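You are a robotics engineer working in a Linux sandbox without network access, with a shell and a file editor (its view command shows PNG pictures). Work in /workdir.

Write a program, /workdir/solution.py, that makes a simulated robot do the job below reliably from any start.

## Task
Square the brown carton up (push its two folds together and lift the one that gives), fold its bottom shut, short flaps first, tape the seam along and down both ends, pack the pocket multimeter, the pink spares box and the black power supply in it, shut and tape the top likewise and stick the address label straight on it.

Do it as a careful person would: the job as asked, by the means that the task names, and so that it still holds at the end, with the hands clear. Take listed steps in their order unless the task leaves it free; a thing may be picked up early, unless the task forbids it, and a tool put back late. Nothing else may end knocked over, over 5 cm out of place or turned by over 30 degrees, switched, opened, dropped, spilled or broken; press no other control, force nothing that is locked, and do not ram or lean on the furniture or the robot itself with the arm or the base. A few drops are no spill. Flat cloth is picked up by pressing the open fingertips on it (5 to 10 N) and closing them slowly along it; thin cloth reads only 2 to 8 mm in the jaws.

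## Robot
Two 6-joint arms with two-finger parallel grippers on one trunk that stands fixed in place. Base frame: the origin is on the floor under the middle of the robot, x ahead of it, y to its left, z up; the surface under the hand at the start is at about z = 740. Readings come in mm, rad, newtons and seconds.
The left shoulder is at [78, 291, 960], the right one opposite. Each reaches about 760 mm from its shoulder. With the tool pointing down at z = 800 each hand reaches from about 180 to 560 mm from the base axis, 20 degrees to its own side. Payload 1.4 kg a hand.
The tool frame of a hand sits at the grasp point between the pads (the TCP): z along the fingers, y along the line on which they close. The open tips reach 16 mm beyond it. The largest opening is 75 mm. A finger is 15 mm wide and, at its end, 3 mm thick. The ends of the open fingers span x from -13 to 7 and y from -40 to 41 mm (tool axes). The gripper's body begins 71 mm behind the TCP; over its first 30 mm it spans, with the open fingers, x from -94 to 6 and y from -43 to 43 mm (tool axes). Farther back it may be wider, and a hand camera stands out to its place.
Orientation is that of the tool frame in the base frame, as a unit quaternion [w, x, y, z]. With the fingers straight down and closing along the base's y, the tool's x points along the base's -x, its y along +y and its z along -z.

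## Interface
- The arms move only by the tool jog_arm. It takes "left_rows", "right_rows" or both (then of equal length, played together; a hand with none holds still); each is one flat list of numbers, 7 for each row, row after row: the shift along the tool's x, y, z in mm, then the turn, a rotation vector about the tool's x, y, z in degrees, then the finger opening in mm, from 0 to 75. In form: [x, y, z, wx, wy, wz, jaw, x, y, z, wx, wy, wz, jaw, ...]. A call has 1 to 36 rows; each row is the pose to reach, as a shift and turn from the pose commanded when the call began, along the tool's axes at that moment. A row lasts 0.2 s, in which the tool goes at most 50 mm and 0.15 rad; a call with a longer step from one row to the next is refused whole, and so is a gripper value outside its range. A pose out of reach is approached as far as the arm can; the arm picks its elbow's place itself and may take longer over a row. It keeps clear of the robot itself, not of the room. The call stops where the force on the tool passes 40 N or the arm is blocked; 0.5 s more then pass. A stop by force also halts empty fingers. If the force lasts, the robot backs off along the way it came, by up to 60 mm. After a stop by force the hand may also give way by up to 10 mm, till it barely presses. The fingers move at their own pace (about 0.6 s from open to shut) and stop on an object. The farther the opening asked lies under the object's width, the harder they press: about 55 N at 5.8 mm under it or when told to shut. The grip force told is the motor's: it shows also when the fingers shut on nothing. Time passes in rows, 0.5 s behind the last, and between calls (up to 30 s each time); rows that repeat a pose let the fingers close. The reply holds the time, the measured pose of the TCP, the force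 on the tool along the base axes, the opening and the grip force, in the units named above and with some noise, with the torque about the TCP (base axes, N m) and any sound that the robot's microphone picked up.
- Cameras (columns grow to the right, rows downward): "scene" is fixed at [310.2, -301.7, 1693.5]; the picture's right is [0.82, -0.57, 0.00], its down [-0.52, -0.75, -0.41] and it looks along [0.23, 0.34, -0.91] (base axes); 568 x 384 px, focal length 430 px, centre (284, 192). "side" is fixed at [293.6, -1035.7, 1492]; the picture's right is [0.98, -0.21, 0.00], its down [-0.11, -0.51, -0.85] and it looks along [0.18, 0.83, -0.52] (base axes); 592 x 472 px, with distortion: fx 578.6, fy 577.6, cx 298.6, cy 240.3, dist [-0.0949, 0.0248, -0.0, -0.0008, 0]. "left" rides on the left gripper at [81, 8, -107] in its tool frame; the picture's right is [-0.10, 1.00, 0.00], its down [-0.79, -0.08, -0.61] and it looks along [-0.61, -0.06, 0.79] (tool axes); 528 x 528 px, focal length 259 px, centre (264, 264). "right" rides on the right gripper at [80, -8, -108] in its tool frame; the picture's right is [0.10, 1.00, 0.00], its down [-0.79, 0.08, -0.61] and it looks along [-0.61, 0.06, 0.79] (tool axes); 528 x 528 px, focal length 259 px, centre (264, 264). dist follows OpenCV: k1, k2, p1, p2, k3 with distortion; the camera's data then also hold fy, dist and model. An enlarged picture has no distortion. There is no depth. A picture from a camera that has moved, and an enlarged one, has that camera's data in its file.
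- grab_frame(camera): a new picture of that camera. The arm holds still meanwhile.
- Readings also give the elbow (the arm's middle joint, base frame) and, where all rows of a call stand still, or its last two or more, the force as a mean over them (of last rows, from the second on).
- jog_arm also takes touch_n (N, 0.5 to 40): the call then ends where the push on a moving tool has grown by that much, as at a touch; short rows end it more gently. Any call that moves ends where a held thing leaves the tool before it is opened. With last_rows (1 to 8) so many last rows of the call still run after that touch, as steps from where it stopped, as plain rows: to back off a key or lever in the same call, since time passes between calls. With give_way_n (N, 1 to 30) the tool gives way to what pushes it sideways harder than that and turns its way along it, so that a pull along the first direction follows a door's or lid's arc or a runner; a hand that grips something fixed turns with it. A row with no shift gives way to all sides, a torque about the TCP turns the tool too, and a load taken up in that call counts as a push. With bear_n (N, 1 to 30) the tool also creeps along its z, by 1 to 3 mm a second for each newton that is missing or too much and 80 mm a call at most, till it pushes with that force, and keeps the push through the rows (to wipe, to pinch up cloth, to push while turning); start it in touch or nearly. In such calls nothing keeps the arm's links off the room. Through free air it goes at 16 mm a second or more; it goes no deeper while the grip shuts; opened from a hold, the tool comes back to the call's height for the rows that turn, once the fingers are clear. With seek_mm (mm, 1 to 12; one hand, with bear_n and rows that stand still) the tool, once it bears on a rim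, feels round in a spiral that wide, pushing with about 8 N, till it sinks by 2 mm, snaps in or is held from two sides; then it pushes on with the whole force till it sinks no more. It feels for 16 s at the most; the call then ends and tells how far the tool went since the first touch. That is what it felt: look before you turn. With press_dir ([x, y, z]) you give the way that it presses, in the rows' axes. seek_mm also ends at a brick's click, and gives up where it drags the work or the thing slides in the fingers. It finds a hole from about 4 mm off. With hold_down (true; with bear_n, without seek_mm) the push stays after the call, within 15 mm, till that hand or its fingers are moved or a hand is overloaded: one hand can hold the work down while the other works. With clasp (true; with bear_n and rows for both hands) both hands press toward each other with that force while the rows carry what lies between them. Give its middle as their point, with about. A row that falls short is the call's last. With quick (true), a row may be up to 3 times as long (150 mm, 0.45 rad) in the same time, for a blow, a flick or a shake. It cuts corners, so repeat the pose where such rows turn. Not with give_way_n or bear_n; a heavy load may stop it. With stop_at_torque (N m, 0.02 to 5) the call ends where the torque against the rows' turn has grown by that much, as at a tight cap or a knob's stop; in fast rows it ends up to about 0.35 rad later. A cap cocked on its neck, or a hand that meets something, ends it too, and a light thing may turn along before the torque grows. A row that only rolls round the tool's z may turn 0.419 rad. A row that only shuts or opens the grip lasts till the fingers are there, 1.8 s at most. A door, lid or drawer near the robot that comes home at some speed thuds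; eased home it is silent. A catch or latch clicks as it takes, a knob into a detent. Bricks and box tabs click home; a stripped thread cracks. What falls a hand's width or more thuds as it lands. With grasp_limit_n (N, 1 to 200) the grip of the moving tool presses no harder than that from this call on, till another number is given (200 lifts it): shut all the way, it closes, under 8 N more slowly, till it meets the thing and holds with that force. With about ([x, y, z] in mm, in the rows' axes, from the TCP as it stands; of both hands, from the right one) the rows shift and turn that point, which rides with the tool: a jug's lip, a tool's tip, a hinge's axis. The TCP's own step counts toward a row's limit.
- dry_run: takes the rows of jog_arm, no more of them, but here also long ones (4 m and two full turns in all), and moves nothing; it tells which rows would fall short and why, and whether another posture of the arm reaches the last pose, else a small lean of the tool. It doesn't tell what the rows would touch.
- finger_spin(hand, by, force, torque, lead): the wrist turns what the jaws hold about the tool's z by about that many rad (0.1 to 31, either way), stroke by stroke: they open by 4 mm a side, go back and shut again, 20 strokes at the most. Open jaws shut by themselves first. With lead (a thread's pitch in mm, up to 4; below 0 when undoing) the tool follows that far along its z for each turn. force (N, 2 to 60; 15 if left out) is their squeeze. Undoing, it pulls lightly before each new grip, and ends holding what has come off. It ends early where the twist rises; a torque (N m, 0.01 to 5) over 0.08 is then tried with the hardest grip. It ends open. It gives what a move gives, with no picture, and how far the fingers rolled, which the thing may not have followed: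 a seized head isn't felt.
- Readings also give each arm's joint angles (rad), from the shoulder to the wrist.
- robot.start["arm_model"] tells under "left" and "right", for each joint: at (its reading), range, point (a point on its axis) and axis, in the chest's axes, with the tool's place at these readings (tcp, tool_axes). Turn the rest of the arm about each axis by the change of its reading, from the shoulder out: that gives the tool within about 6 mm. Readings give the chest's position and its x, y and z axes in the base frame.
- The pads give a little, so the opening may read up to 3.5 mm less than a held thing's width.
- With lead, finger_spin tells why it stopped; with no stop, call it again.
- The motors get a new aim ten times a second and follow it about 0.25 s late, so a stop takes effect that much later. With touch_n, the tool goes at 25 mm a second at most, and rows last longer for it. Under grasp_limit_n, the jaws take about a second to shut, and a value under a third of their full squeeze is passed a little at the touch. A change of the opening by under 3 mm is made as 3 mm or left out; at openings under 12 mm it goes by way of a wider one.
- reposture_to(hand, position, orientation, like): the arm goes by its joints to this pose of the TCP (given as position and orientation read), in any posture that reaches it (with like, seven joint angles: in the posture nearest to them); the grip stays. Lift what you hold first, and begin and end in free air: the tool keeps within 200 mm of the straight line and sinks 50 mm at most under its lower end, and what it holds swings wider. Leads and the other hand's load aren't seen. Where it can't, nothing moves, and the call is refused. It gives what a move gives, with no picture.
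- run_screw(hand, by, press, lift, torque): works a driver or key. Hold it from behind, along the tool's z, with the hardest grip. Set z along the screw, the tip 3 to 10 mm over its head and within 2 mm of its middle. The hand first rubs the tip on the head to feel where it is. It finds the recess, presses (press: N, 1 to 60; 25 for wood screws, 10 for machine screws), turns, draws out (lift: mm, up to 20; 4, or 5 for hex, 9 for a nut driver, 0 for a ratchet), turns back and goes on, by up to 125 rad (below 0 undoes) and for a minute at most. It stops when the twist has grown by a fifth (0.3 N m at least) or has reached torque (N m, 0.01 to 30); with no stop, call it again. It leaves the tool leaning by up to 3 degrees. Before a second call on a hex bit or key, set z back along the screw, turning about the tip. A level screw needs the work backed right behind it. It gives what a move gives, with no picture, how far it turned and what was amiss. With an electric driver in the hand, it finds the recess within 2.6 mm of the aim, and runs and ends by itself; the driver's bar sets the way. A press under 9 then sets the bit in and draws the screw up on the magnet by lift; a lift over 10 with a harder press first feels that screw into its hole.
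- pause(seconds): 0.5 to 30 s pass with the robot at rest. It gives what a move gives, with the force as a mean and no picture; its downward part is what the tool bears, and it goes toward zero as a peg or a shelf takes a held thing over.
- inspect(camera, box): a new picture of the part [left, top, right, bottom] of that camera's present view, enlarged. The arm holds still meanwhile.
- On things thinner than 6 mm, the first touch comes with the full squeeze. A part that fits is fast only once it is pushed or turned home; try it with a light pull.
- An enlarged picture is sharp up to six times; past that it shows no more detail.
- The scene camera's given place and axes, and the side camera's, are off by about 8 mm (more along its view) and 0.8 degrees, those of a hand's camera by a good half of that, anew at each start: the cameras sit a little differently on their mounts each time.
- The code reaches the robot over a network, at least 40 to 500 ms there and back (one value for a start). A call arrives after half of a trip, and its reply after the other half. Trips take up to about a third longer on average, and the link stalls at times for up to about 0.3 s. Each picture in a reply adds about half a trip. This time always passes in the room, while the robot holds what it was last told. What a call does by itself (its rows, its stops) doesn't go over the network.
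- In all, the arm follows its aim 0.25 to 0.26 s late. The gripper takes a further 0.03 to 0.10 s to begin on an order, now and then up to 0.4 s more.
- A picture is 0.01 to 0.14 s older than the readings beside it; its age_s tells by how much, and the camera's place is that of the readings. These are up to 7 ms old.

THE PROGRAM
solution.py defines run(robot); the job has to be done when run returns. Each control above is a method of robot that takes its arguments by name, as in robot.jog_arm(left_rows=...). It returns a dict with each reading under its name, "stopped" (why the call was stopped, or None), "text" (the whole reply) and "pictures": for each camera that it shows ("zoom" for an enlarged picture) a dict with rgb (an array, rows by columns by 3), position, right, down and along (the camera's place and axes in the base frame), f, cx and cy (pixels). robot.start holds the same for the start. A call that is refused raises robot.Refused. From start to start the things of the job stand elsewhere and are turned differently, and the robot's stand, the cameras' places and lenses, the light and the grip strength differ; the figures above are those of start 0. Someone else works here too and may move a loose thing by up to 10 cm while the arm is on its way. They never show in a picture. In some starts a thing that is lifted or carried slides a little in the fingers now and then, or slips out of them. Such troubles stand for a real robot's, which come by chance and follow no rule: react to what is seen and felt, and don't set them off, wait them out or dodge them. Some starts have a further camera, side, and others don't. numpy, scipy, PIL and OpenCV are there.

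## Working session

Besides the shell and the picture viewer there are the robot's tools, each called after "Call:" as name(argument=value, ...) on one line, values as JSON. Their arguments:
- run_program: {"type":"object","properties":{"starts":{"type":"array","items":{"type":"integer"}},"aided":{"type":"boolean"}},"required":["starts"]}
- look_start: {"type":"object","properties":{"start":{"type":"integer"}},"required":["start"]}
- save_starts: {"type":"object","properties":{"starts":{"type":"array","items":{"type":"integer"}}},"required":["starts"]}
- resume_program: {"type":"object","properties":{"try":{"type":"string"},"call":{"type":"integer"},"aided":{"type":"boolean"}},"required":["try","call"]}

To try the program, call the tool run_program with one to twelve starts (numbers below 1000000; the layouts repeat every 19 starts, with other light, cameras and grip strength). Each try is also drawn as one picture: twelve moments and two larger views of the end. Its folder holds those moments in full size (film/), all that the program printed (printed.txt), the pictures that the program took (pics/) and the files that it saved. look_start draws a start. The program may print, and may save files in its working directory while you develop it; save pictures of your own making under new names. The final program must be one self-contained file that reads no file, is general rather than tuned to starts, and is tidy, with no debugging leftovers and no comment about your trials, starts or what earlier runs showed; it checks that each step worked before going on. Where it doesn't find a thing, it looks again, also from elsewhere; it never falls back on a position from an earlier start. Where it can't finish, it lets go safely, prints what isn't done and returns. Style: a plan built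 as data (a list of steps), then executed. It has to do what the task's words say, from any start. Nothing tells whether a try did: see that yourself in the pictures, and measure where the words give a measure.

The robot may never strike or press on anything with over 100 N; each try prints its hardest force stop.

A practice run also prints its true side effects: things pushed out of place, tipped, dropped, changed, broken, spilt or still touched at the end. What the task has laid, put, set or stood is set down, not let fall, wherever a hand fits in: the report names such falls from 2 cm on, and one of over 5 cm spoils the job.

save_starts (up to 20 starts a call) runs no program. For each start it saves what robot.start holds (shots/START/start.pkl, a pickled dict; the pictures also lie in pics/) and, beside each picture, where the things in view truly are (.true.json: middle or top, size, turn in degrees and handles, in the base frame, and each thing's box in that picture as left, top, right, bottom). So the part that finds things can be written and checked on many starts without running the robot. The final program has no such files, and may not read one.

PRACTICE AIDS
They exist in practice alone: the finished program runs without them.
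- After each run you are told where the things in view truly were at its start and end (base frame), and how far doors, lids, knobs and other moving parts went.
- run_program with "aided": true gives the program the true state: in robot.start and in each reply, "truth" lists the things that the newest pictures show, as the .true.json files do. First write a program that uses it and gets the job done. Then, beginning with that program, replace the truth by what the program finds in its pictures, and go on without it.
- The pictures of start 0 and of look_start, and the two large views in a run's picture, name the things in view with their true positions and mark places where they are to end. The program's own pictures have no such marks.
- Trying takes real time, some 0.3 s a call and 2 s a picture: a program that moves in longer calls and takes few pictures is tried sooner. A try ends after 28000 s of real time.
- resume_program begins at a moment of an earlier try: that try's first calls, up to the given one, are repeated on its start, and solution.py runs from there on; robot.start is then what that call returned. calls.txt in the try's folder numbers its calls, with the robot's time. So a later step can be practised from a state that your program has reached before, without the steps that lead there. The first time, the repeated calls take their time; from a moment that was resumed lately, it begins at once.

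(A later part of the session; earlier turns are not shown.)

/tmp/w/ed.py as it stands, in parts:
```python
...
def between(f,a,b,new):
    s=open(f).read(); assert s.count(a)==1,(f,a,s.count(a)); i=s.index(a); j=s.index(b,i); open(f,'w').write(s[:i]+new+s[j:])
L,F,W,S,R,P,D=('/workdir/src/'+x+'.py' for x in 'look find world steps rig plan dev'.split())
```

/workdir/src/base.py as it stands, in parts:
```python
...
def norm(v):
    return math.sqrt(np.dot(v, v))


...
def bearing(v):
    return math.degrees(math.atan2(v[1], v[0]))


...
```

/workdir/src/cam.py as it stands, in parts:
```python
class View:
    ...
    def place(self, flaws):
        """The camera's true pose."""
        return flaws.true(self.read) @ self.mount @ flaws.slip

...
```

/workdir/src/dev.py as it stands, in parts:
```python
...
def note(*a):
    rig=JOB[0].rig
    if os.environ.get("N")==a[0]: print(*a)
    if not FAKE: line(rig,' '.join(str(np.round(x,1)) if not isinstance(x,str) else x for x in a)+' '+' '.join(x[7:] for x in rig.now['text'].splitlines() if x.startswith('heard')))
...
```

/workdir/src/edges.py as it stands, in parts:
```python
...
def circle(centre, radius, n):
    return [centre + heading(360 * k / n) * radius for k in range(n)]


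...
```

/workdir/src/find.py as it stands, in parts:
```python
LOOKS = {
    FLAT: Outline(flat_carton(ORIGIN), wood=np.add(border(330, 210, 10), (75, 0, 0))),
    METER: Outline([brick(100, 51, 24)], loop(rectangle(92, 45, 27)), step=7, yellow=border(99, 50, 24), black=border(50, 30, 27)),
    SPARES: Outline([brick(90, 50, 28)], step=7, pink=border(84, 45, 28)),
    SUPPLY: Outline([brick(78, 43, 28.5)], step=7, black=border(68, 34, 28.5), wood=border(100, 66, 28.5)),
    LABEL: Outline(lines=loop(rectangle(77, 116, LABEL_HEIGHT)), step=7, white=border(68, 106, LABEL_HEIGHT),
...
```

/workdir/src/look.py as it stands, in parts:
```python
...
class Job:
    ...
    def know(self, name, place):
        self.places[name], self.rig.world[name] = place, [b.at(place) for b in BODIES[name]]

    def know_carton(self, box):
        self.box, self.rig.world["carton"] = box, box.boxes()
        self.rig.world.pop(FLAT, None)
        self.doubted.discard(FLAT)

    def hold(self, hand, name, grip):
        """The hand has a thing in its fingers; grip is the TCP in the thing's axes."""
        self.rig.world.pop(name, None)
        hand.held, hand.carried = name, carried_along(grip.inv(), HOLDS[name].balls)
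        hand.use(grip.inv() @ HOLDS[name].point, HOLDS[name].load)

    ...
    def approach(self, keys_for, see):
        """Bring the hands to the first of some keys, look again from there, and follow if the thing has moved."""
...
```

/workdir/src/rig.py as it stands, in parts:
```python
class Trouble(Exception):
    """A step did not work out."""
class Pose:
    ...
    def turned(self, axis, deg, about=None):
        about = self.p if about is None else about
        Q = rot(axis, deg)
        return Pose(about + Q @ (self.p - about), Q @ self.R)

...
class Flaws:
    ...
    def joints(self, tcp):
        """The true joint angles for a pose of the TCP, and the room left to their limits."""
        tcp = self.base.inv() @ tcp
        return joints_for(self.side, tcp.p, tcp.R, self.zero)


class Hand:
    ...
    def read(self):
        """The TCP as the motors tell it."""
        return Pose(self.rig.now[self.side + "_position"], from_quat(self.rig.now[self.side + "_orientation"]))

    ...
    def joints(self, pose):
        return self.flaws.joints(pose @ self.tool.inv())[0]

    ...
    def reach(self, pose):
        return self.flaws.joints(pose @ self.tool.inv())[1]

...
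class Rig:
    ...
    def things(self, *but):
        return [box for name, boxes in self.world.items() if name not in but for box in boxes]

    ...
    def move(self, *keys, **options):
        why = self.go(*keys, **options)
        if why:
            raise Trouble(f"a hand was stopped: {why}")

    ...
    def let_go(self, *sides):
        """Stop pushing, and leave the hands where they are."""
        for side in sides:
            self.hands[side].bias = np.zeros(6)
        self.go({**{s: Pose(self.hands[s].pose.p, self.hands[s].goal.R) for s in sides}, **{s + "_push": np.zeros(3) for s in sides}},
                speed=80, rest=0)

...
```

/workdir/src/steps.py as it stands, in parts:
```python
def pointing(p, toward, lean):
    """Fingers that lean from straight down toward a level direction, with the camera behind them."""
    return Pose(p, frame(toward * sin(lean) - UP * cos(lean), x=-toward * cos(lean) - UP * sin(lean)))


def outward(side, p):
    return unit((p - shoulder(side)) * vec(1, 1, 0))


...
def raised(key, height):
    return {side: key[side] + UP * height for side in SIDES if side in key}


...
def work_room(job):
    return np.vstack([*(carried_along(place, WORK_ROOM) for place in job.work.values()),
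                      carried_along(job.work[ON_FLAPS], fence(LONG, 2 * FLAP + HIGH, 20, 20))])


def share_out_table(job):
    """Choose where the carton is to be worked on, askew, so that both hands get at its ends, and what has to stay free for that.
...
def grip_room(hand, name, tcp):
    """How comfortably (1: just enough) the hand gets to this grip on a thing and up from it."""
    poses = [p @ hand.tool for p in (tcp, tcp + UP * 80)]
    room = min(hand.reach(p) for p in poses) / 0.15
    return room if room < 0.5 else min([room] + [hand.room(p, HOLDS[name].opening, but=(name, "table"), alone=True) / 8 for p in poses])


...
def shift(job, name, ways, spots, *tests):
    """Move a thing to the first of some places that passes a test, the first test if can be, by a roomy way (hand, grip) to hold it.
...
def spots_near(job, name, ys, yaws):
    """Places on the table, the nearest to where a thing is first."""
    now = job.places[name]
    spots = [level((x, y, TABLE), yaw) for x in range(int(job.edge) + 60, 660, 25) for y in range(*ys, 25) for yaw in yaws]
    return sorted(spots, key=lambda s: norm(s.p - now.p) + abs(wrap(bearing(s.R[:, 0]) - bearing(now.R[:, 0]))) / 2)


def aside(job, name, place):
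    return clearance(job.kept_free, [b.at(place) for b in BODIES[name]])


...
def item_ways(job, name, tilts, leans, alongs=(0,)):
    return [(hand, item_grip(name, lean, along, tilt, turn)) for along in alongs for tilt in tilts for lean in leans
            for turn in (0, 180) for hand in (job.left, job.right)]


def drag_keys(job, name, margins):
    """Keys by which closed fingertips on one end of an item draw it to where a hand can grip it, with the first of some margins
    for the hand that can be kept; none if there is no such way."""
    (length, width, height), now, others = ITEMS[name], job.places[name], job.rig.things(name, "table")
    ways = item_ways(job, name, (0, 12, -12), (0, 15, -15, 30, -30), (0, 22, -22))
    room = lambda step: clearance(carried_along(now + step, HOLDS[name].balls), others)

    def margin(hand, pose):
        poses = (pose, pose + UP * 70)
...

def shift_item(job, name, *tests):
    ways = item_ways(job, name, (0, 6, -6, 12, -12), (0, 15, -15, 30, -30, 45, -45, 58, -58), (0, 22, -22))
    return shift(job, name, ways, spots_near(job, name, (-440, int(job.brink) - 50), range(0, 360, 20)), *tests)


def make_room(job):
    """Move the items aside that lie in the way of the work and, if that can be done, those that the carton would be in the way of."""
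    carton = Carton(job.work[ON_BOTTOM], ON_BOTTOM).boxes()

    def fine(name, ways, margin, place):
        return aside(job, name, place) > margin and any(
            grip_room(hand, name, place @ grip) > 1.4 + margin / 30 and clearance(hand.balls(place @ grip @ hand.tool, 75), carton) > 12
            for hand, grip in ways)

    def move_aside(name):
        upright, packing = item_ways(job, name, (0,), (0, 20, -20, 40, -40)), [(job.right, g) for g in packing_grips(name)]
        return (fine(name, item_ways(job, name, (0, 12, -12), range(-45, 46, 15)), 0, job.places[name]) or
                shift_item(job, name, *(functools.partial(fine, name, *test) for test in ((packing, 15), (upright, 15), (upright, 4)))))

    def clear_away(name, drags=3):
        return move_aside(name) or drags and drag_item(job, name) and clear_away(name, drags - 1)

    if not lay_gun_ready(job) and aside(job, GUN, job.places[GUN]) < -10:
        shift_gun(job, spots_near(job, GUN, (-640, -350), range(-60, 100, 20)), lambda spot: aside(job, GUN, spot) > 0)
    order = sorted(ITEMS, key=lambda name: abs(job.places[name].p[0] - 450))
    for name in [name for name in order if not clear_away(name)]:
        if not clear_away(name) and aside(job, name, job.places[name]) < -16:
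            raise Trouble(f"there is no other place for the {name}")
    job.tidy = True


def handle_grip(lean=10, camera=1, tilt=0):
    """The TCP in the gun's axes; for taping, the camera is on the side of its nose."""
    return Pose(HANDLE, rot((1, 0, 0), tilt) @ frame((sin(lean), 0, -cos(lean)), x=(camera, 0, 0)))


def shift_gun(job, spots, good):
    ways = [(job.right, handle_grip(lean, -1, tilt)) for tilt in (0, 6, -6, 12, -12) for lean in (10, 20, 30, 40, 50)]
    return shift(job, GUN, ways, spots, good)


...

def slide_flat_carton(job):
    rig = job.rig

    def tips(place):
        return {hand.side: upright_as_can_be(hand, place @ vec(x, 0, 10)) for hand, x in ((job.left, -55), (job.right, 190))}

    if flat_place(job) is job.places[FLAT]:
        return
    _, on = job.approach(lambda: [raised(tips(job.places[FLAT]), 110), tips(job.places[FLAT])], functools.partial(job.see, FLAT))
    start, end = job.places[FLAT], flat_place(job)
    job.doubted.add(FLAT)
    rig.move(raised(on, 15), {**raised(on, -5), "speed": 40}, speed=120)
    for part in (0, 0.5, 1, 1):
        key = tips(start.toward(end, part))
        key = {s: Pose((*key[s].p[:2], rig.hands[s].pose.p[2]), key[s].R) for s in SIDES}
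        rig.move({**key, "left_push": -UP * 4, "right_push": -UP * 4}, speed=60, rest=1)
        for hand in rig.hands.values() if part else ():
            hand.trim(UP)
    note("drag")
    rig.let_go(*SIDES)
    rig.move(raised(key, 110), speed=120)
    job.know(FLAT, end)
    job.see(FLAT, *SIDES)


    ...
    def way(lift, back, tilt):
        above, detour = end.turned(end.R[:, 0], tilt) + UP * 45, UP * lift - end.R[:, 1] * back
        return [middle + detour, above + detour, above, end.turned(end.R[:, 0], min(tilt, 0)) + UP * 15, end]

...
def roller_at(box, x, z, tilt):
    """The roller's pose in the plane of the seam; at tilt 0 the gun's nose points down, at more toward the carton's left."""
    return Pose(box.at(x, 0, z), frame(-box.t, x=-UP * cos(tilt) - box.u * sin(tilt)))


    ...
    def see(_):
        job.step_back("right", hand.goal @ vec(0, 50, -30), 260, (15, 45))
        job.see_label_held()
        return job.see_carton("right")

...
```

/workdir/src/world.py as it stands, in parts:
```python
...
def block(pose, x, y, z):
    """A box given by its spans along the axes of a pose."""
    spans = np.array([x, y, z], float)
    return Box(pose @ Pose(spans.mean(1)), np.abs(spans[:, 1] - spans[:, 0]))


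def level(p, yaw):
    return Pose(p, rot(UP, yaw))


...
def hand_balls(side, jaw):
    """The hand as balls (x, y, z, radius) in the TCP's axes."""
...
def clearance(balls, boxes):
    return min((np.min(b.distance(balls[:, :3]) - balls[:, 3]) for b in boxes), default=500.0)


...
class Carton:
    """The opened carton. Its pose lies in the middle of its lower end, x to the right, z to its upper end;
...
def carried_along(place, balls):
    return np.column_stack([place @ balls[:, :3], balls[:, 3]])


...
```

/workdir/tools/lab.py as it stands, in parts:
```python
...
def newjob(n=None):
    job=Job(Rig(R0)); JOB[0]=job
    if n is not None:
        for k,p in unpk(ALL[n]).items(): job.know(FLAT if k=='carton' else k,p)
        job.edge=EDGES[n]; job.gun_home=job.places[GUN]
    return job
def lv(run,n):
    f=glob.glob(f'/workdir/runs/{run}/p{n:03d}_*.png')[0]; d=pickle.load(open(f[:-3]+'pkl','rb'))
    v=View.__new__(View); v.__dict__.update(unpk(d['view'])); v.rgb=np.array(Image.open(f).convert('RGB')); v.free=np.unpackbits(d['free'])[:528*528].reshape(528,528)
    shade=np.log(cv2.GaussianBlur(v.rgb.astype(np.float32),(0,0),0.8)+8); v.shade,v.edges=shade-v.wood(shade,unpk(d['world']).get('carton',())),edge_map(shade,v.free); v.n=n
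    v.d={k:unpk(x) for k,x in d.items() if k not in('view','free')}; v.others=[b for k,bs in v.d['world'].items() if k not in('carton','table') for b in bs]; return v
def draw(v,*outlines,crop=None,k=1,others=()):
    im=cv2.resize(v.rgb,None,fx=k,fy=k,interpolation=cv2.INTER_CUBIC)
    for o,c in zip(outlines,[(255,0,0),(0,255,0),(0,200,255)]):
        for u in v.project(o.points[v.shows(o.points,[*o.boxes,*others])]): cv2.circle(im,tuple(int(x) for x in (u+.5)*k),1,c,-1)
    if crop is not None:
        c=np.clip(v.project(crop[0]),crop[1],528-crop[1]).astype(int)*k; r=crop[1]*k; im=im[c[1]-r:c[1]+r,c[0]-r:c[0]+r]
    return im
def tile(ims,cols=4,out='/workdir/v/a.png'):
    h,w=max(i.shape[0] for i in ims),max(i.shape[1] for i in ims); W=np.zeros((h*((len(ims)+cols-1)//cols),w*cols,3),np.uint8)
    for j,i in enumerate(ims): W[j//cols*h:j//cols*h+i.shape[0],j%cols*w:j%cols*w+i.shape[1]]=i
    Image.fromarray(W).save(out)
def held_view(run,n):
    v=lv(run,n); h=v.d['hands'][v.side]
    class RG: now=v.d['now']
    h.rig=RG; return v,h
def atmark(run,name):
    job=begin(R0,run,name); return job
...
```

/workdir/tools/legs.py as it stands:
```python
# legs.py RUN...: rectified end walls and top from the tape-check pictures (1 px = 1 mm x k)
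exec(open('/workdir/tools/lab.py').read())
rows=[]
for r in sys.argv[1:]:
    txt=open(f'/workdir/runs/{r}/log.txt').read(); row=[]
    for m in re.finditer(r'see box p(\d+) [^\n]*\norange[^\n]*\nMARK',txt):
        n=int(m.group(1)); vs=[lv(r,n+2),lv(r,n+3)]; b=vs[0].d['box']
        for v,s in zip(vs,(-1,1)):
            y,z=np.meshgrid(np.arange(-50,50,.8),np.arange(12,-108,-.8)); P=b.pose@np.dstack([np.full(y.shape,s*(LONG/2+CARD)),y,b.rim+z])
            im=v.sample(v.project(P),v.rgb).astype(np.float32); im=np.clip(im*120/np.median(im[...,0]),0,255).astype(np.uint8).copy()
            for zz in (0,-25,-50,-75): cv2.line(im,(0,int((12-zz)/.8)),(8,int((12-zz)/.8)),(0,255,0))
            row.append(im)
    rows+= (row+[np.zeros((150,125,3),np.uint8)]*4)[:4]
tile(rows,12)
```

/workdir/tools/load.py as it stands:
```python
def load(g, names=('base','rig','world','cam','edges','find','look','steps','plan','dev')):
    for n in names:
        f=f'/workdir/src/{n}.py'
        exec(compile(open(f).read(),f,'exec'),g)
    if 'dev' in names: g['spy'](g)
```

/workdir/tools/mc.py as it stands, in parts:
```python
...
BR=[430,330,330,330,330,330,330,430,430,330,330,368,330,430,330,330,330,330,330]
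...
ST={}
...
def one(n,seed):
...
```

```bash
cd /workdir; cat > /tmp/w/t2.py <<'E'
exec(open('/workdir/tools/lab.py').read())
job=atmark('071_start28','long'); h=job.right
g=job.places[GUN]
h.use(ORIGIN); h.goal=g@handle_grip()+UP*70; job.hold(h,GUN,handle_grip()); h.jaw=0
goal=roller_at(job.box,LONG/2+CARD+12+50,20,12)
w=job.rig.way('right',goal,0)
for p in [h.goal]+w:
    G=p@ROLLER.inv(); print((G@vec(0,0,30)).round(),round(bearing(G.R[:,0])),'tilt',round(math.degrees(math.acos(G.R[2,2]))),np.degrees(h.joints(p)).round())
v,hh=held_view('071_start28',61)
v2=lv('071_start28',65)
j2=atmark('071_start28','trouble2')
tile([v.rgb,draw(v2,LOOKS[GUN].at(j2.places[GUN]),crop=(j2.places[GUN].p,88),k=3)],2)
E
python3 /tmp/w/t2.py; grep -A12 -m1 'TROUBLE tape a hand' runs/062_start9/log.txt | cut -c1-150; cat src/find.py
```

```text
[ 384. -582.  840.] 32 tilt 0 [-62.  44.  81.  57.  81.  86.]
[ 401. -565.  856.] 41 tilt 7 [-60.  42.  81.  54.  77.  79.]
[ 416. -548.  872.] 51 tilt 14 [-57.  41.  81.  50.  74.  73.]
[ 428. -531.  885.] 60 tilt 21 [-54.  39.  81.  47.  70.  66.]
[ 438. -514.  897.] 70 tilt 28 [-52.  38.  81.  44.  66.  60.]
[ 447. -499.  907.] 80 tilt 35 [-49.  37.  81.  40.  63.  53.]
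[ 456. -484.  916.] 88 tilt 42 [-46.  35.  81.  37.  59.  47.]
[ 465. -471.  925.] 97 tilt 49 [-43.  34.  81.  34.  55.  41.]
[ 475. -459.  933.] 104 tilt 55 [-41.  32.  81.  31.  52.  34.]
[ 487. -448.  941.] 111 tilt 62 [-38.  31.  81.  27.  48.  28.]
[ 500. -437.  950.] 117 tilt 68 [-35.  29.  81.  24.  45.  21.]
[ 515. -426.  961.] 122 tilt 74 [-33.  28.  81.  21.  41.  15.]
[ 531. -414.  974.] 127 tilt 79 [-30.  26.  81.  17.  37.   8.]
[ 549. -400.  990.] 131 tilt 84 [-27.  25.  81.  14.  34.   2.]
[ 567. -383. 1010.] 131 tilt 88 [-25.  23.  81.  11.  30.  -4.]
[ 576. -374. 1021.] 128 tilt 90 [-23.  23.  81.   9.  28.  -8.]
TROUBLE tape a hand was stopped: stopped in row 17 (right hand): the held thing left the tool; the commanded pose is now the measured one @tape:463
   at lm-1,-1,-2 F-1,0,0 rm0,0,0 F0,0,0 kB=53 kt=2 fB=52 ft=1 lB=88 lw=89 rB=88 C 336 -205 864 -51 90
MARK trouble2 call 208 t=560
   see box p65 e0.60 d0.1  moved [0.6 0.4] err [-0.1 -0.5] -0.9 skew 0/1 [90 87 52 53] kB=53 kt=2 fB=52 ft=1 lB=88 lw=89 rB=88 2s
   see box p65 e0.60 d0.1  moved [0.6 0.4] err [-0.1 -0.5] -0.9 skew 0/1 [90 87 52 53] kB=53 kt=2 fB=52 ft=1 lB=88 lw=89 rB=88 2s
   see box p65 e0.35 d0.2  moved [3. 0.] err [-3.7 -0.7] -1.2 skew -3/1 [89 88 90 90] kB=53 kt=2 fB=52 ft=1 lB=88 lw=89 rB=88 1s
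   see box p65 e0.47 d0.2  moved [1.  0.7] err [ 0.3 -0.2] -0.6 skew 1/1 [ 0  2 51 53] kB=53 kt=2 fB=52 ft=1 lB=88 lw=89 rB=88 2s
   see box p65 e0.24 d0.5 UNSURE moved [44.9  0.9] err [ 3.4 44.4] -0.4 skew 1/1 [-2 -2 56 47] kB=53 kt=2 fB=52 ft=1 lB=88 lw=89 rB=88 2s
   see box p65 e0.12 d0.4 UNSURE moved [13.   0.3] err [ 1.4 12.5] -1.6 skew -1/1 [ 0  0  8 47] kB=53 kt=2 fB=52 ft=1 lB=88 lw=89 rB=88 2s
   see gun p67 e0.30 c0.35 d0.5  moved [93.9 30.1] err [-0.4 -0.6] -38.4
   see gun p69 e0.37 c0.38 d0.4  moved [ 2.6 30.4] err [ 0.4 -3. ] -8.0
TROUBLE tape the tape gun has been moved @tape:461>lay_gun_ready:214>shift_gun:203>shift:144>pick_up:95>keys:90
   at lm0,-4,0 F1,0,1 rm-1,-1,0 F-2,1,0 kB=53 kt=2 fB=52 ft=1 lB=88 lw=89 rB=88 C 336 -205 864 -51 90
LOOKS = {
    FLAT: Outline(flat_carton(ORIGIN), wood=np.add(border(330, 210, 10), (75, 0, 0))),
    METER: Outline([brick(100, 51, 24)], loop(rectangle(92, 45, 27)), step=7, yellow=border(99, 50, 24), black=border(50, 30, 27)),
    SPARES: Outline([brick(90, 50, 28)], step=7, pink=border(84, 45, 28)),
    SUPPLY: Outline([brick(78, 43, 28.5)], step=7, black=border(68, 34, 28.5), wood=border(100, 66, 28.5)),
    LABEL: Outline(lines=loop(rectangle(77, 116, LABEL_HEIGHT)), step=7, white=border(68, 106, LABEL_HEIGHT),
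                   black=[(x, y, LABEL_HEIGHT) for x in (-50, 50) for y in range(-20, 80, 15)]),
    GUN: Outline([block(ORIGIN, (-186, -62), (-36, -15), (17, 43))], step=9,
                 lines=loop(circle(UP * 55, 37, 24)) + loop(circle(UP * 55, 53.7, 32)) + loop(circle(vec(103, -61, 57), 12, 10)),
                 orange=circle(UP * 55, 45, 10), blue=circle(UP * 55, 26, 6) + [(x, -25, 45) for x in range(-175, -70, 15)]),
    LEAFLET: Outline(lines=loop([SHEET @ (x, 0, z) for x, z in ((-210, 0), (210, 0), (210, 300), (-210, 300))]),
                     white=[(x, 8, 10) for x in range(-200, 201, 25)],
                     wood=[(x, -14, 0) for x in range(-200, 201, 50)] + [(x, 8, 10) for x in (-230, -220, 220, 230)] * 2)}
INSIDE_LOOKS = {name: LOOKS[name].at(Pose(UP * 2 * CARD)) for name in ITEMS}
del INSIDE_LOOKS[SUPPLY].colours["wood"]
CLOSE_LOOKS = {**{name: Outline(LOOKS[name].boxes, loop(rectangle(92, 45, 27)) * (name == METER), step=3) for name in ITEMS},
               GUN: Outline(LOOKS[GUN].boxes, loop(circle(UP * 55, 37, 120)) + loop(circle(UP * 55, 53.7, 160)), step=2)}
ZONES = {**dict.fromkeys([*ITEMS, LABEL], (470, 80, 300, 300)),
         FLAT: (420, -150, 240, 280), GUN: (480, -480, 260, 280), LEAFLET: (700, -200, 220, 320)}


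class Sighting:
    """Where a thing seems to be, how clear its edges and its colours are there, and how loosely the edges fix it."""

    def __init__(self, found, edges, colours, doubt):
        self.found, self.edges, self.colours, self.doubt = found, edges, colours, max(doubt[:3])
        self.merit = edges + colours - self.doubt / 5
        self.sure = edges > 0.27 and colours > np.interp(edges, (0.55, 0.75), (0.3, 0.1)) and self.doubt < 1.2


def best_views(views, outline, count=8):
    middle = outline.points.mean(0)
    return sorted(views, key=lambda v: -v.shows(outline.points, ()).mean() / norm(v.pose.p - middle))[:count]


def locate(views, outline, place, reach, turn, others=()):
    """Search and fit a rigid thing."""
    sightings = []
    for spot in [place] + search(views, outline, place, reach, turn):
        near, put = best_views(views, outline.at(spot)), lambda x: spot @ level((x[0], x[1], 0), x[2])
        x, doubt = refine(near, lambda x: outline.at(put(x)), (0, 0, 0), (6, 6, 4), others)
        found = outline.at(put(x))
        taken = any(box.distance(found.points.mean(0) - UP * 2) < 0 for box in others)
        sightings.append(Sighting(put(x), *np.multiply(clearness(near, found, others), not taken), doubt))
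    return max(sightings, key=lambda s: s.merit)


def locate_held(view, outline, tcp, grip, spread):
    """How a thing lies in the fingers, as the TCP in its axes: it can have slid along the pads and turned between them."""
    held, sightings = lambda x: Pose((x[0], x[3], x[1]), rot((0, 1, 0), x[2])) @ grip.inv(), []
    shape = lambda x: outline.at(tcp @ held(x))
    for seed in itertools.product((0, -3, 3), repeat=3):
        x, doubt = refine([view], shape, vec(*seed, 0) * spread, spread, (), (12, 8, 5, 3, 2) if any(seed) else (5, 3, 2))
        likely = 0.18 * (not any(seed)) - norm(x / spread) / 50
        sightings.append(Sighting(held(x).inv(), clearness([view], shape(x))[0] + likely, 1.0, doubt / 5))
    return max(sightings, key=lambda s: s.edges)


def locate_label(views, pinch, droop):
    """Fit the label as a strip that bends along its length: the pose of its pinched end, and its bends."""
    end = lambda x: pinch @ level(x[:3], x[3])

    def shape(x):
        spine = [end(x).turned(-end(x).R[:, 0], x[4]) @ Pose((0, -57 - PINCH.p[1], 0))]
        for bend in (*x[5:], 0):
            spine.append(spine[-1] @ Pose((0, 38, 0), rot((-1, 0, 0), bend)))
        rim = [p @ vec(38, 0, 0) for p in spine] + [p @ vec(-38, 0, 0) for p in spine[::-1]]
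        return Outline(lines=loop(rim), step=5, white=[p @ vec(side, y, 0) for p in spine[:-1] for side in (-34, 34) for y in (10, 28)])

    fits = []
    for across, along, yaw in itertools.product((0, -10, 10), (0, -8, 8), (0, -12, 12)):
        x = (across, along, 0, yaw, 0, droop, droop / 4)
        for widths in ((9, 6, 4), (4, 3), (2, 1.5)):
            x, doubt = refine(views, shape, x, (5, 5, 1, 4, 2, 6, 5), (), widths)
        fits.append((Sighting(end(x), *clearness(views, shape(x)), doubt / 3), x[4:]))
        if fits[-1][0].edges > 0.78:
            break
    return max(fits, key=lambda fit: fit[0].edges)


def carton_look(box, taped):
    return Outline(box.boxes(), [(box.at(-107, y, CARD), box.at(107, y, CARD)) for y in (-24, 24) if taped], step=10)


def locate_carton(views, box, reach, turn, others=(), trust=1.0):
    """Search and fit the opened carton, with its skew and the angles of its upper flaps; trust is how sure those are."""
    stance, sightings = box.place.inv() @ box.pose, []
    spread = [6, 6, 3, 3] + [6 if name in box.loose() else 0.01 if box.flat else 2 for name in box.folded]
    for spot in [box.place] + search(views, carton_look(box.moved(stance), box.flat), box.place, reach, turn, 2):
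        def put(x):
            place = spot @ level((x[0], x[1], 0), x[2])
            return Carton(place if box.stands else lying(place, box.rim, x[3]).pose, box.rim, x[3], **dict(zip(box.folded, x[4:])))

        shape = lambda x: carton_look(put(x), box.flat)
        x, _ = refine(views, shape, [0, 0, 0, box.skew, *box.folded.values()], spread, others, (7, 5, 4, 3))
        found = put(x).bent(**box.folded)
        for name in box.loose() if trust == 1 or box.folded["near"] > 36 else ("far", "near", *SIDES):
            if name not in SIDES or found.folded["far"] < 15:
                found = found.bent(**{name: flap_angle(views, found, name, others, trust)})
        x, doubt = refine(views, shape, [*x[:4], *found.folded.values()], spread, others, (2.5, 2, 1.5, 1.2))
        sightings.append(Sighting(put(x), *clearness(views, shape(x), others), doubt))
    return max(sightings, key=lambda s: s.merit - box.place.gap(s.found.place)[0] / 2000)


def flap_angle(views, box, name, others, trust):
    """The angle at which the edges of a flap show best, its free edge above all; in doubt, the one that is expected."""
    others = [*others, *(b for b in box.boxes() if np.any(b.pose.p != box.leaf(name).pose.p))]

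    def merit(angle):
        leaf = box.leaf(name, angle)
        end = Outline(lines=[leaf.pose @ (leaf.half * [(-1, y, 1), (1, y, 1)]) for y in (-1, 1)], step=8)
        shown = (clearness(views, end, [leaf, *others])[0] + clearness(views, Outline([leaf], step=8), others)[0]) / 1.5
        return shown - trust * np.clip(abs(angle - box.folded[name]) - 5, 0, 25) / 100

    return max(np.arange(0.0, 110.0 if name in SIDES else 71.0, 2.5), key=merit)


TAPE_HUE = 0.08


def tape_shows(view, box, points, outward):
    """How much more orange these points of the seam are than the card beside them; nan where the view does not tell."""
    across = points + np.multiply.outer((-8, 8, -46, 46), box.t)[:, None]
    hue = view.sample(view.project(across), view.shade) @ (2, -1, -1)
    seen = np.all([view.shows(row, box.boxes()) for row in across], axis=0) & (unit(view.pose.p - points.mean(0)) @ outward > 0.25)
    return np.where(seen, hue[:2].min(0) - hue[2:].min(0), np.nan)


def table_edges(views):
    """How far ahead the table begins, and how far to the left it ends."""
    def wooden(low, size, share, axis):
        return np.quantile(plan(views, low, size, TABLE, ["wood"])["wood"][..., 0], share, axis=axis) > 0.4

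    near = 130 + PIXEL * np.argmax(np.cumsum(0.5 - np.append(False, wooden(vec(130, -400), (200, 300), 0.5, 0))))
    return near, 150 + PIXEL * np.argmax(np.cumsum(wooden(vec(near + 20, 150), (190, 150), 0.75, 1) - 0.5))
```

View /workdir/v/a.png

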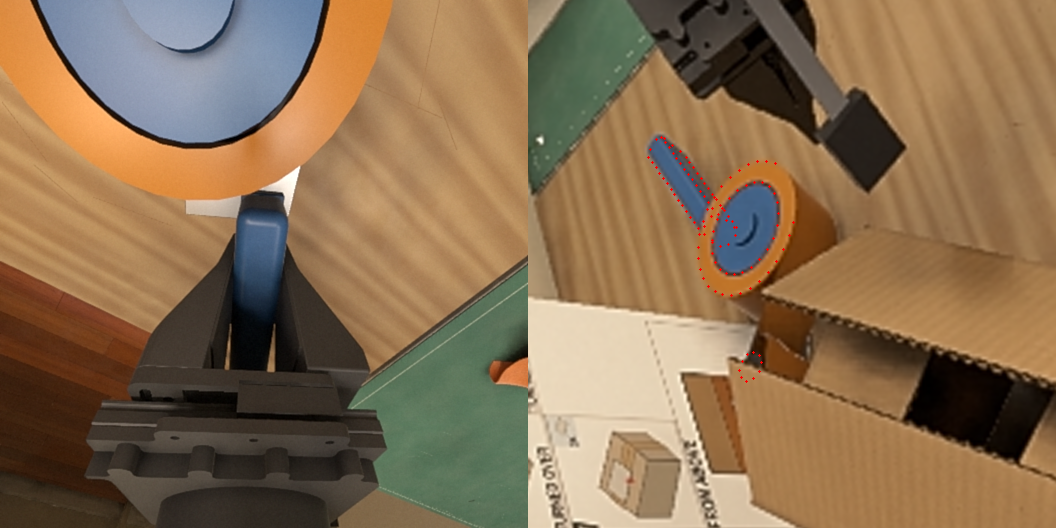

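```bash
cd /workdir; cat tools/mc.py; cat tools/go.py; cat tools/build.py; python3 tools/legs.py 071_start49 071_start24 071_start25 071_start26 071_start27 071_start29; for r in 49 24 25 26 27 29; do head -1 runs/071_start$r/log.txt; done
```

```text
# mc.py SEED0 SEED1 [layouts]: item logistics with teleports; one item is displaced at its first pick
exec(open('/workdir/tools/lab.py').read())
BR=[430,330,330,330,330,330,330,430,430,330,330,368,330,430,330,330,330,330,330]
try: BR=pickle.load(open('/workdir/tools/brinks.pkl','rb'))
except Exception: pass
note=lambda *a:None
ST={}
def pick_up(job,hand,name,grip):
    if name==ST['who'] and not ST['did']:
        ST['did']=True; d=ST['dice']; now=job.places[name]; others=job.rig.things(name,'table','stand')
        for _ in range(50):
            p=(now+heading(d.uniform(0,360))*d.uniform(50,100))@level((0,0,0),d.uniform(-10,10))
            if p.p[0]>job.edge+25 and p.p[1]<job.brink-25 and clearance(carried_along(p,HOLDS[name].balls),others)>3: job.know(name,p); break
        ST['log'].append(f'bump{np.round(job.places[name].p[:2]).astype(int)}'); raise Trouble('bump')
    hand.held=name
def put_down(job,hand,place):
    ST['log'].append(hand.side[0]+':'+hand.held.split()[-1][:4]); job.know(hand.held,place); hand.held=None
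src=open('/workdir/src/steps.py').read(); a=src.index('def drag_item('); s=src[a:src.index('\n\n\n',a)]
s=s[:s.index('    _, on, end')]+'''    _, on, end = eval(re.search(r"approach\\(lambda: (drag_keys\\(.*\\)), functools",src).group(1)); (side,start),=on.items(); ST['log'].append('drag:'+name.split()[-1][:4])
    job.know(name,(job.places[name]+(end[side].p-start.p))@level((0,0,0),ST['dice'].uniform(-15,15))); return True'''
exec(s)
def one(n,seed):
    job=newjob(n); job.brink=BR[n]; ST.update(who=list(ITEMS)[seed%3],did=False,dice=np.random.default_rng(seed*19+n),log=[]); share_out_table(job)
    def tries(f):
        for k in range(3):
            try: f(); return True
            except Trouble as e:
                if str(e)!='bump': ST['log'].append(f'FAIL {e}'); ST['job']=job; return False
    if not tries(lambda: make_room(job)): return
    job.kept_free=work_room(job); job.know_carton(Carton(job.work[ON_BOTTOM],ON_BOTTOM)); ST['log'].append('|')
    def pk_(name):
        hand_over(job,name); pick_up(job,job.right,name,None); job.right.held=None; job.rig.world.pop(name); job.packed[name]=ORIGIN
    for name in ITEMS:
        if not tries(lambda: pk_(name)): return
if __name__=='__main__' and sys.argv[1:]:
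    for seed in range(int(sys.argv[1]),int(sys.argv[2])):
        for n in [int(x) for x in sys.argv[3:]] or range(19):
            t=time.time(); one(n,seed); print(n,seed,ST['who'].split()[-1][:4],' '.join(ST['log']),f'{time.time()-t:.0f}s',flush=True)
# go.py LAST NTROUBLES [RUN MARK [extra code]]: write the dev solution.py (from the start, or resumed at a mark) and print the call number
import sys,re,glob
a=sys.argv[1:]; src="import sys; sys.path.insert(0,'/workdir/tools')\nfrom load import load; load(globals())\ndef run(robot):\n"
if len(a)<3: src+=f"    play(begin(robot),'{a[0]}',{a[1]})\n"
else:
    src+=f"    job=begin(robot,'{a[2]}','{a[3]}'); {a[4] if a[4:] else 'pass'}\n    play(job,'{a[0]}',{a[1]},{a[3].startswith('trouble')})\n"
    print(re.findall(f'MARK {a[3]} call \\d+',open(glob.glob(f'/workdir/runs/{a[2]}*/log.txt')[0]).read()))
open('/workdir/solution.py','w').write(src)
# build.py: write the final, self-contained solution.py from src/
import re
parts=[open(f'/workdir/src/{m}.py').read().strip('\n') for m in 'base rig world cam edges find look steps plan'.split()]
text='\n\n\n'.join(parts)+'\n'
text=re.sub(r'^ *(note|dsnap|done|failed)\(.*\n','',text,flags=re.M)
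open('/workdir/solution.py','w').write(text); open('/workdir/old/final.py','w').write(text); compile(text,'solution.py','exec'); print(len(text.splitlines()),'lines')
LEG -46
LEG -42
LEG -46
LEG -42
LEG -46
LEG -37
```

View /workdir/v/a.png

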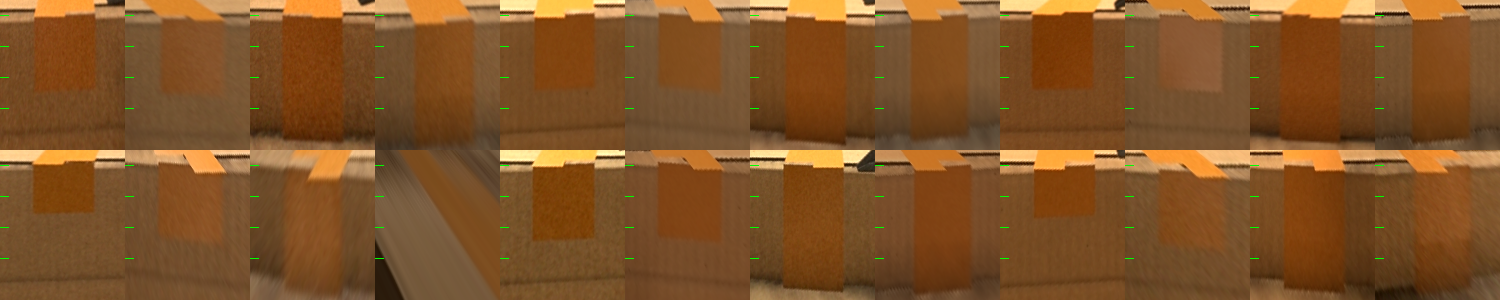

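```bash
cd /workdir
cat /tmp/w/ed.py; cat > /tmp/w/e1.py <<'E'
exec(open('/tmp/w/ed.py').read())
between(S,'def drag_keys(job, name, margins):','    room = lambda step',
'''def drag_keys(job, name, spots, ways, margins):
    """Keys by which closed fingertips on one of some spots of a thing draw it to where it can be gripped in one of some ways,
    with the first of some margins for the hand that can be kept; none if there is no such way."""
    now, others = job.places[name], job.rig.things(name, "table")
''')
E
python3 - <<'E'
import re
s=open('/workdir/src/steps.py').read()
a=s.index('def drag_keys('); b=s.index('def shift_item(')
new='''def drag_keys(job, name, spots, ways, margins):
    """Keys by which closed fingertips on one of some spots of a thing draw it to where it can be gripped in one of some ways,
    with the first of some margins for the hand that can be kept; none if there is no such way."""
    now, others = job.places[name], job.rig.things(name, "table")
    room = lambda step: clearance(carried_along(now + step, HOLDS[name].balls), others)

    def margin(hand, pose):
        poses = (pose, pose + UP * 70)
        least = min(hand.reach(p) for p in poses) / 0.015
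        return least if least < 0 else min(least, *(hand.room(p, 0, (name, "table"), True) for p in poses))

    def gain(step):
        """How well the thing can be gripped after this step."""
        x, y, _ = now.p + step
        if x < job.edge + 55 or y > job.brink - 55 or min(room(step * k / 6) for k in range(1, 7)) < min(room(0) - 2, 8):
            return 0.0
        return min(max(grip_room(hand, name, (now + step) @ grip) for hand, grip in ways), 1.6)

    touches = []
    for spot, tilt, lean, roll, hand in itertools.product(spots, (0, 12, -12, 24, -24), range(0, 61, 15), (0, 45, -45, 90, -90), job.rig.hands.values()):
        out = outward(hand.side, now.p)
        pose = pointing(now @ spot, out, lean).turned(out, tilt) @ level((0, 0, 0), roll)
        touches.append((margin(hand, pose), hand, pose))
    gains, enough = [(gain(vec(x, y, 0)), vec(x, y, 0)) for x, y in itertools.product(range(-144, 145, 18), repeat=2)], gain(np.zeros(3)) + 0.2
    steps = [step for gained, step in sorted(gains, key=lambda g: norm(g[1]) - 300 * g[0]) if gained > max(enough, 0.9)][:30]
    for least in margins:
        roomy = [(hand, pose) for kept, hand, pose in touches if kept > least]
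        for step, (hand, pose) in itertools.product(steps, roomy[::1 + len(roomy) // 40]):
            if margin(hand, pose + step) > least and margin(hand, pose + step / 2) > least:
                return [{hand.side: p} for p in (pose + UP * 70, pose, pose + step)]
    return []


def drag(job, name, spots, ways):
    """Draw a thing out that is too hemmed in or too far off to be gripped; tells whether there was a way."""
    rig = job.rig
    if not drag_keys(job, name, spots, ways, (2,)):
        return False
    _, on, end = job.approach(lambda: drag_keys(job, name, spots, ways, (13, 9, 5, 2, -2)), functools.partial(job.see, name))
    (side, start), = on.items()
    job.doubted.add(name)
    rig.move(raised(on, 15), {**raised(on, -6), "speed": 30}, speed=90)
    sunk = rig.hands[side].pose.p[2] - start.p[2]
    rig.move({**raised(on, sunk), side + "_push": -UP * 2 * (1 + HOLDS[name].load[0])}, raised(end, sunk), speed=40)
    note("dragged", sunk)
    rig.let_go(side)
    rig.move({side: rig.hands[side].goal + UP * 70}, speed=90)
    job.know(name, job.places[name] + (end[side].p - start.p))
    job.see(name, side, afresh=True)
    return True


def drag_item(job, name):
    length, width, height = ITEMS[name]
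    spots = [vec(end * (length / 2 - 14), across * (width / 2 - 11), height - 2) for across in (0, 1, -1) for end in (1, -1)]
    return drag(job, name, spots, item_ways(job, name, (0, 12, -12), (0, 15, -15, 30, -30), (0, 22, -22)))


'''
s=s[:a]+new+s[b:]
a=s.index('def shift_gun('); b=s.index('def slide_flat_carton(')
new='''def gun_ways(job):
    return [(job.right, handle_grip(lean, camera, tilt)) for tilt in (0, 6, -6, 12, -12) for lean in (10, 20, 30, 40, 50)
            for camera in (-1, 1) if camera < 0 or lean < 30]


def shift_gun(job, spots, good, drags=2):
    """Move the gun; if it lies too far off for that, draw it nearer by its hub first."""
    return (shift(job, GUN, gun_ways(job), spots, good) or
            drags and drag(job, GUN, circle(UP * 53, 24, 4), gun_ways(job)) and shift_gun(job, spots, good, drags - 1))


def gun_is_ready(job, place, margin=0):
    return grip_room(job.right, GUN, place @ handle_grip()) > 1 + margin / 20 and aside(job, GUN, place) > margin


def gun_spots(job, yaws):
    return spots_near(job, GUN, (-640, -350), yaws)


def lay_gun_ready(job):
    """Turn the gun so that the right hand can take it the way it has to for taping; tells whether there was room for that."""
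    return (gun_is_ready(job, job.places[GUN]) or
            shift_gun(job, gun_spots(job, range(0, 100, 10)), lambda spot: gun_is_ready(job, spot, 15)))


def gun_is_back(job):
    return max(np.divide(job.places[GUN].gap(job.gun_home), (32, 15))) < 1


def return_gun(job):
    """Put the gun back where it was found; if no one grip serves for that, by way of another place."""
    homes = [job.gun_home + vec(x, y, 0) for x, y in ((0, 0), (-15, 0), (0, -15), (0, 15), (-20, 15), (-20, -15))]
    grips = [grip for hand, grip in gun_ways(job) if any(grip_room(hand, GUN, home @ grip) > 1.3 for home in homes)]
    halfway = lambda spot: any(grip_room(job.right, GUN, spot @ grip) > 1.7 for grip in grips)
    if not (shift_gun(job, homes, bool) or shift_gun(job, gun_spots(job, range(0, 100, 10)), halfway)):
        raise Trouble("the tape gun's place is out of reach")


'''
s=s[:a]+new+s[b:]
s=s.replace("shift_gun(job, spots_near(job, GUN, (-640, -350), range(-60, 100, 20)), lambda","shift_gun(job, gun_spots(job, range(-60, 100, 20)), lambda")
open('/workdir/src/steps.py','w').write(s)
E
grep -n "def circle" -A3 src/*.py
cat > /tmp/w/t3.py <<'E'
exec(open('/workdir/tools/lab.py').read())
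job=newjob(0); h=job.right
B=[b for b in BODIES[GUN] if b is not BODIES[GUN][4]]
for cam in (1,-1):
  for gx in (-88,-120,-150):
    HANDLE=vec(gx,-25.5,26)
    print(cam,gx,[ (lean,round(clearance(carried_along(handle_grip(lean,cam),hand_balls('right',60)),B+[block(ORIGIN,(-400,400),(-400,400),(-50,0))]))) for lean in (-40,-30,-20,-10,0,10,20,30,40,50)])
E
python3 /tmp/w/t3.py
```

```text
def sub(f,a,b,n=1):
    s=open(f).read(); assert s.count(a)>=1,(f,a); assert n==0 or s.count(a)==n,(f,a,s.count(a)); open(f,'w').write(s.replace(a,b))
def between(f,a,b,new):
    s=open(f).read(); assert s.count(a)==1,(f,a,s.count(a)); i=s.index(a); j=s.index(b,i); open(f,'w').write(s[:i]+new+s[j:])
L,F,W,S,R,P,D=('/workdir/src/'+x+'.py' for x in 'look find world steps rig plan dev'.split())
src/edges.py:35:def circle(centre, radius, n):
src/edges.py-36-    return [centre + heading(360 * k / n) * radius for k in range(n)]
src/edges.py-37-
src/edges.py-38-
1 -88 [(-40, -19), (-30, 5), (-20, 8), (-10, 9), (0, 10), (10, 9), (20, 8), (30, 8), (40, 9), (50, -1)]
1 -120 [(-40, -17), (-30, 7), (-20, 8), (-10, 9), (0, 10), (10, 9), (20, 8), (30, 8), (40, 9), (50, -1)]
1 -150 [(-40, -17), (-30, 7), (-20, 8), (-10, 9), (0, 10), (10, 9), (20, 8), (30, 8), (40, 9), (50, -1)]
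-1 -88 [(-40, -30), (-30, -25), (-20, -19), (-10, -12), (0, -9), (10, -2), (20, 4), (30, 9), (40, 9), (50, 10)]
-1 -120 [(-40, -31), (-30, -21), (-20, -11), (-10, 2), (0, 10), (10, 9), (20, 8), (30, 9), (40, 9), (50, 10)]
-1 -150 [(-40, -28), (-30, -17), (-20, 1), (-10, 9), (0, 10), (10, 9), (20, 8), (30, 9), (40, 9), (50, 10)]
```

```bash
cd /workdir; cat > /tmp/w/e1.py <<'E'
exec(open('/tmp/w/ed.py').read())
between(S,'def gun_ways(job):','def shift_gun','''def gun_ways(job):
    return [(job.right, handle_grip(lean, camera, tilt)) for tilt in (0, 6, -6, 12, -12)
            for camera, leans in ((-1, (10, 20, 30, 40, 50)), (1, (10, -8, 25, -24))) for lean in leans]


''')
E
python3 /tmp/w/e1.py
python3 - <<'E'
s=open('/workdir/tools/mc.py').read()
a=s.index("src=open("); b=s.index("def one(")
s=s[:a]+'''def drag(job,name,spots,ways):
    if not drag_keys(job,name,spots,ways,(2,)): return False
    _, on, end = drag_keys(job,name,spots,ways,(13,9,5,2,-2)); (side,start),=on.items(); ST['log'].append('drag:'+name.split()[-1][:4])
    job.know(name,(job.places[name]+(end[side].p-start.p))@level((0,0,0),ST['dice'].uniform(-15,15))); return True
'''+s[b:]
open('/workdir/tools/mc.py','w').write(s)
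open('/workdir/tools/mcg.py','w').write('''# mcg.py SEED0 SEED1: the gun lands anywhere; can it be laid ready and put back?
__name__='x'; exec(open('/workdir/tools/mc.py').read())
for seed in range(int(sys.argv[1]),int(sys.argv[2])):
    n=seed%19; job=newjob(n); job.brink=BR[n]; d=np.random.default_rng(seed); ST.update(who=None,did=True,dice=d,log=[]); share_out_table(job)
    job.kept_free=work_room(job); job.know_carton(Carton(job.work[ON_FLAPS],ON_FLAPS,left=89,right=89,near=52,far=52)); t=time.time()
    while True:
        p=level((d.uniform(job.edge+40,640),d.uniform(-640,-360),TABLE),d.uniform(-20,200))
        if clearance(carried_along(p,GUN_BALLS),job.rig.things(GUN,'table'))>3 and (p@vec(-180,-25,0))[0]>job.edge-40: break
    job.know(GUN,p); ok=lay_gun_ready(job); ST['log'].append('|')
    try:
        for k in range(4):
            if not gun_is_back(job): return_gun(job)
    except Trouble as e: ST['log'].append('FAIL '+str(e))
    print(seed,n,p.p[:2].astype(int),int(bearing(p.R[:,0])),'ok' if ok else 'NOTREADY',' '.join(ST['log']),'' if gun_is_back(job) else 'NOTBACK',f'{time.time()-t:.0f}s',flush=True)
''')
E
(python3 tools/mcg.py 0 20 > /tmp/w/g1.txt 2>&1 & python3 tools/mcg.py 20 40 > /tmp/w/g2.txt 2>&1; wait); cat /tmp/w/g1.txt /tmp/w/g2.txt
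```

```text
0 0 [ 531 -564] -10 ok r:gun | r:gun  1s
1 1 [ 422 -373] 11 ok r:gun | r:gun  1s
2 2 [ 425 -556] 159 ok r:gun | r:gun  1s
3 3 [ 255 -573] 156 ok | r:gun r:gun  6s
4 4 [ 226 -469] 62 ok | r:gun r:gun  7s
5 5 [ 560 -413] 93 ok r:gun | r:gun  1s
6 6 [ 432 -543] 61 ok r:gun | r:gun  1s
7 7 [ 407 -555] 172 ok r:gun | r:gun  1s
8 8 [ 431 -363] 50 ok r:gun | r:gun  1s
9 9 [ 386 -504] -5 ok r:gun | r:gun  1s
10 10 [ 623 -581] 162 ok drag:gun drag:gun r:gun | r:gun  18s
11 11 [ 253 -500] 112 ok | r:gun r:gun  7s
12 12 [ 552 -607] 177 ok drag:gun r:gun | r:gun  8s
13 13 [ 433 -618] -171 ok r:gun | r:gun  1s
14 14 [ 588 -538] 134 ok drag:gun r:gun | r:gun  7s
15 15 [ 561 -411] 55 ok r:gun | r:gun  1s
16 16 [ 475 -519] 0 ok r:gun | r:gun  1s
17 17 [ 591 -594] 102 ok drag:gun r:gun | r:gun  7s
18 18 [ 397 -439] 41 ok r:gun | r:gun  2s
19 0 [ 466 -380] 40 ok r:gun | r:gun  1s
20 1 [ 318 -510] 6 ok | r:gun  0s
21 2 [ 576 -470] 136 ok drag:gun r:gun | r:gun  7s
22 3 [ 373 -584] 0 ok r:gun | r:gun  1s
23 4 [ 280 -578] 137 ok r:gun | r:gun r:gun  9s
24 5 [ 368 -526] 106 ok r:gun | r:gun r:gun  12s
25 6 [ 262 -639] 27 ok r:gun | r:gun  1s
26 7 [ 487 -574] -5 ok r:gun | r:gun  1s
27 8 [ 546 -552] 6 ok r:gun | r:gun  1s
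28 9 [ 204 -625] 52 ok r:gun | r:gun  1s
29 10 [ 288 -498] 94 ok | r:gun  0s
30 11 [ 300 -519] 0 ok drag:gun r:gun | r:gun  26s
31 12 [ 614 -621] 128 ok drag:gun r:gun | r:gun  7s
32 13 [ 404 -479] 62 ok r:gun | r:gun  1s
33 14 [ 470 -480] 179 ok r:gun | r:gun  1s
34 15 [ 551 -504] 153 ok drag:gun r:gun | r:gun  8s
35 16 [ 388 -511] -174 ok r:gun | r:gun  1s
36 17 [ 385 -528] 176 ok r:gun | r:gun r:gun  8s
37 18 [ 520 -454] -4 ok r:gun | r:gun  1s
38 0 [ 485 -570] 138 ok drag:gun r:gun | r:gun  9s
39 1 [ 417 -488] 9 ok r:gun | r:gun  1s
```

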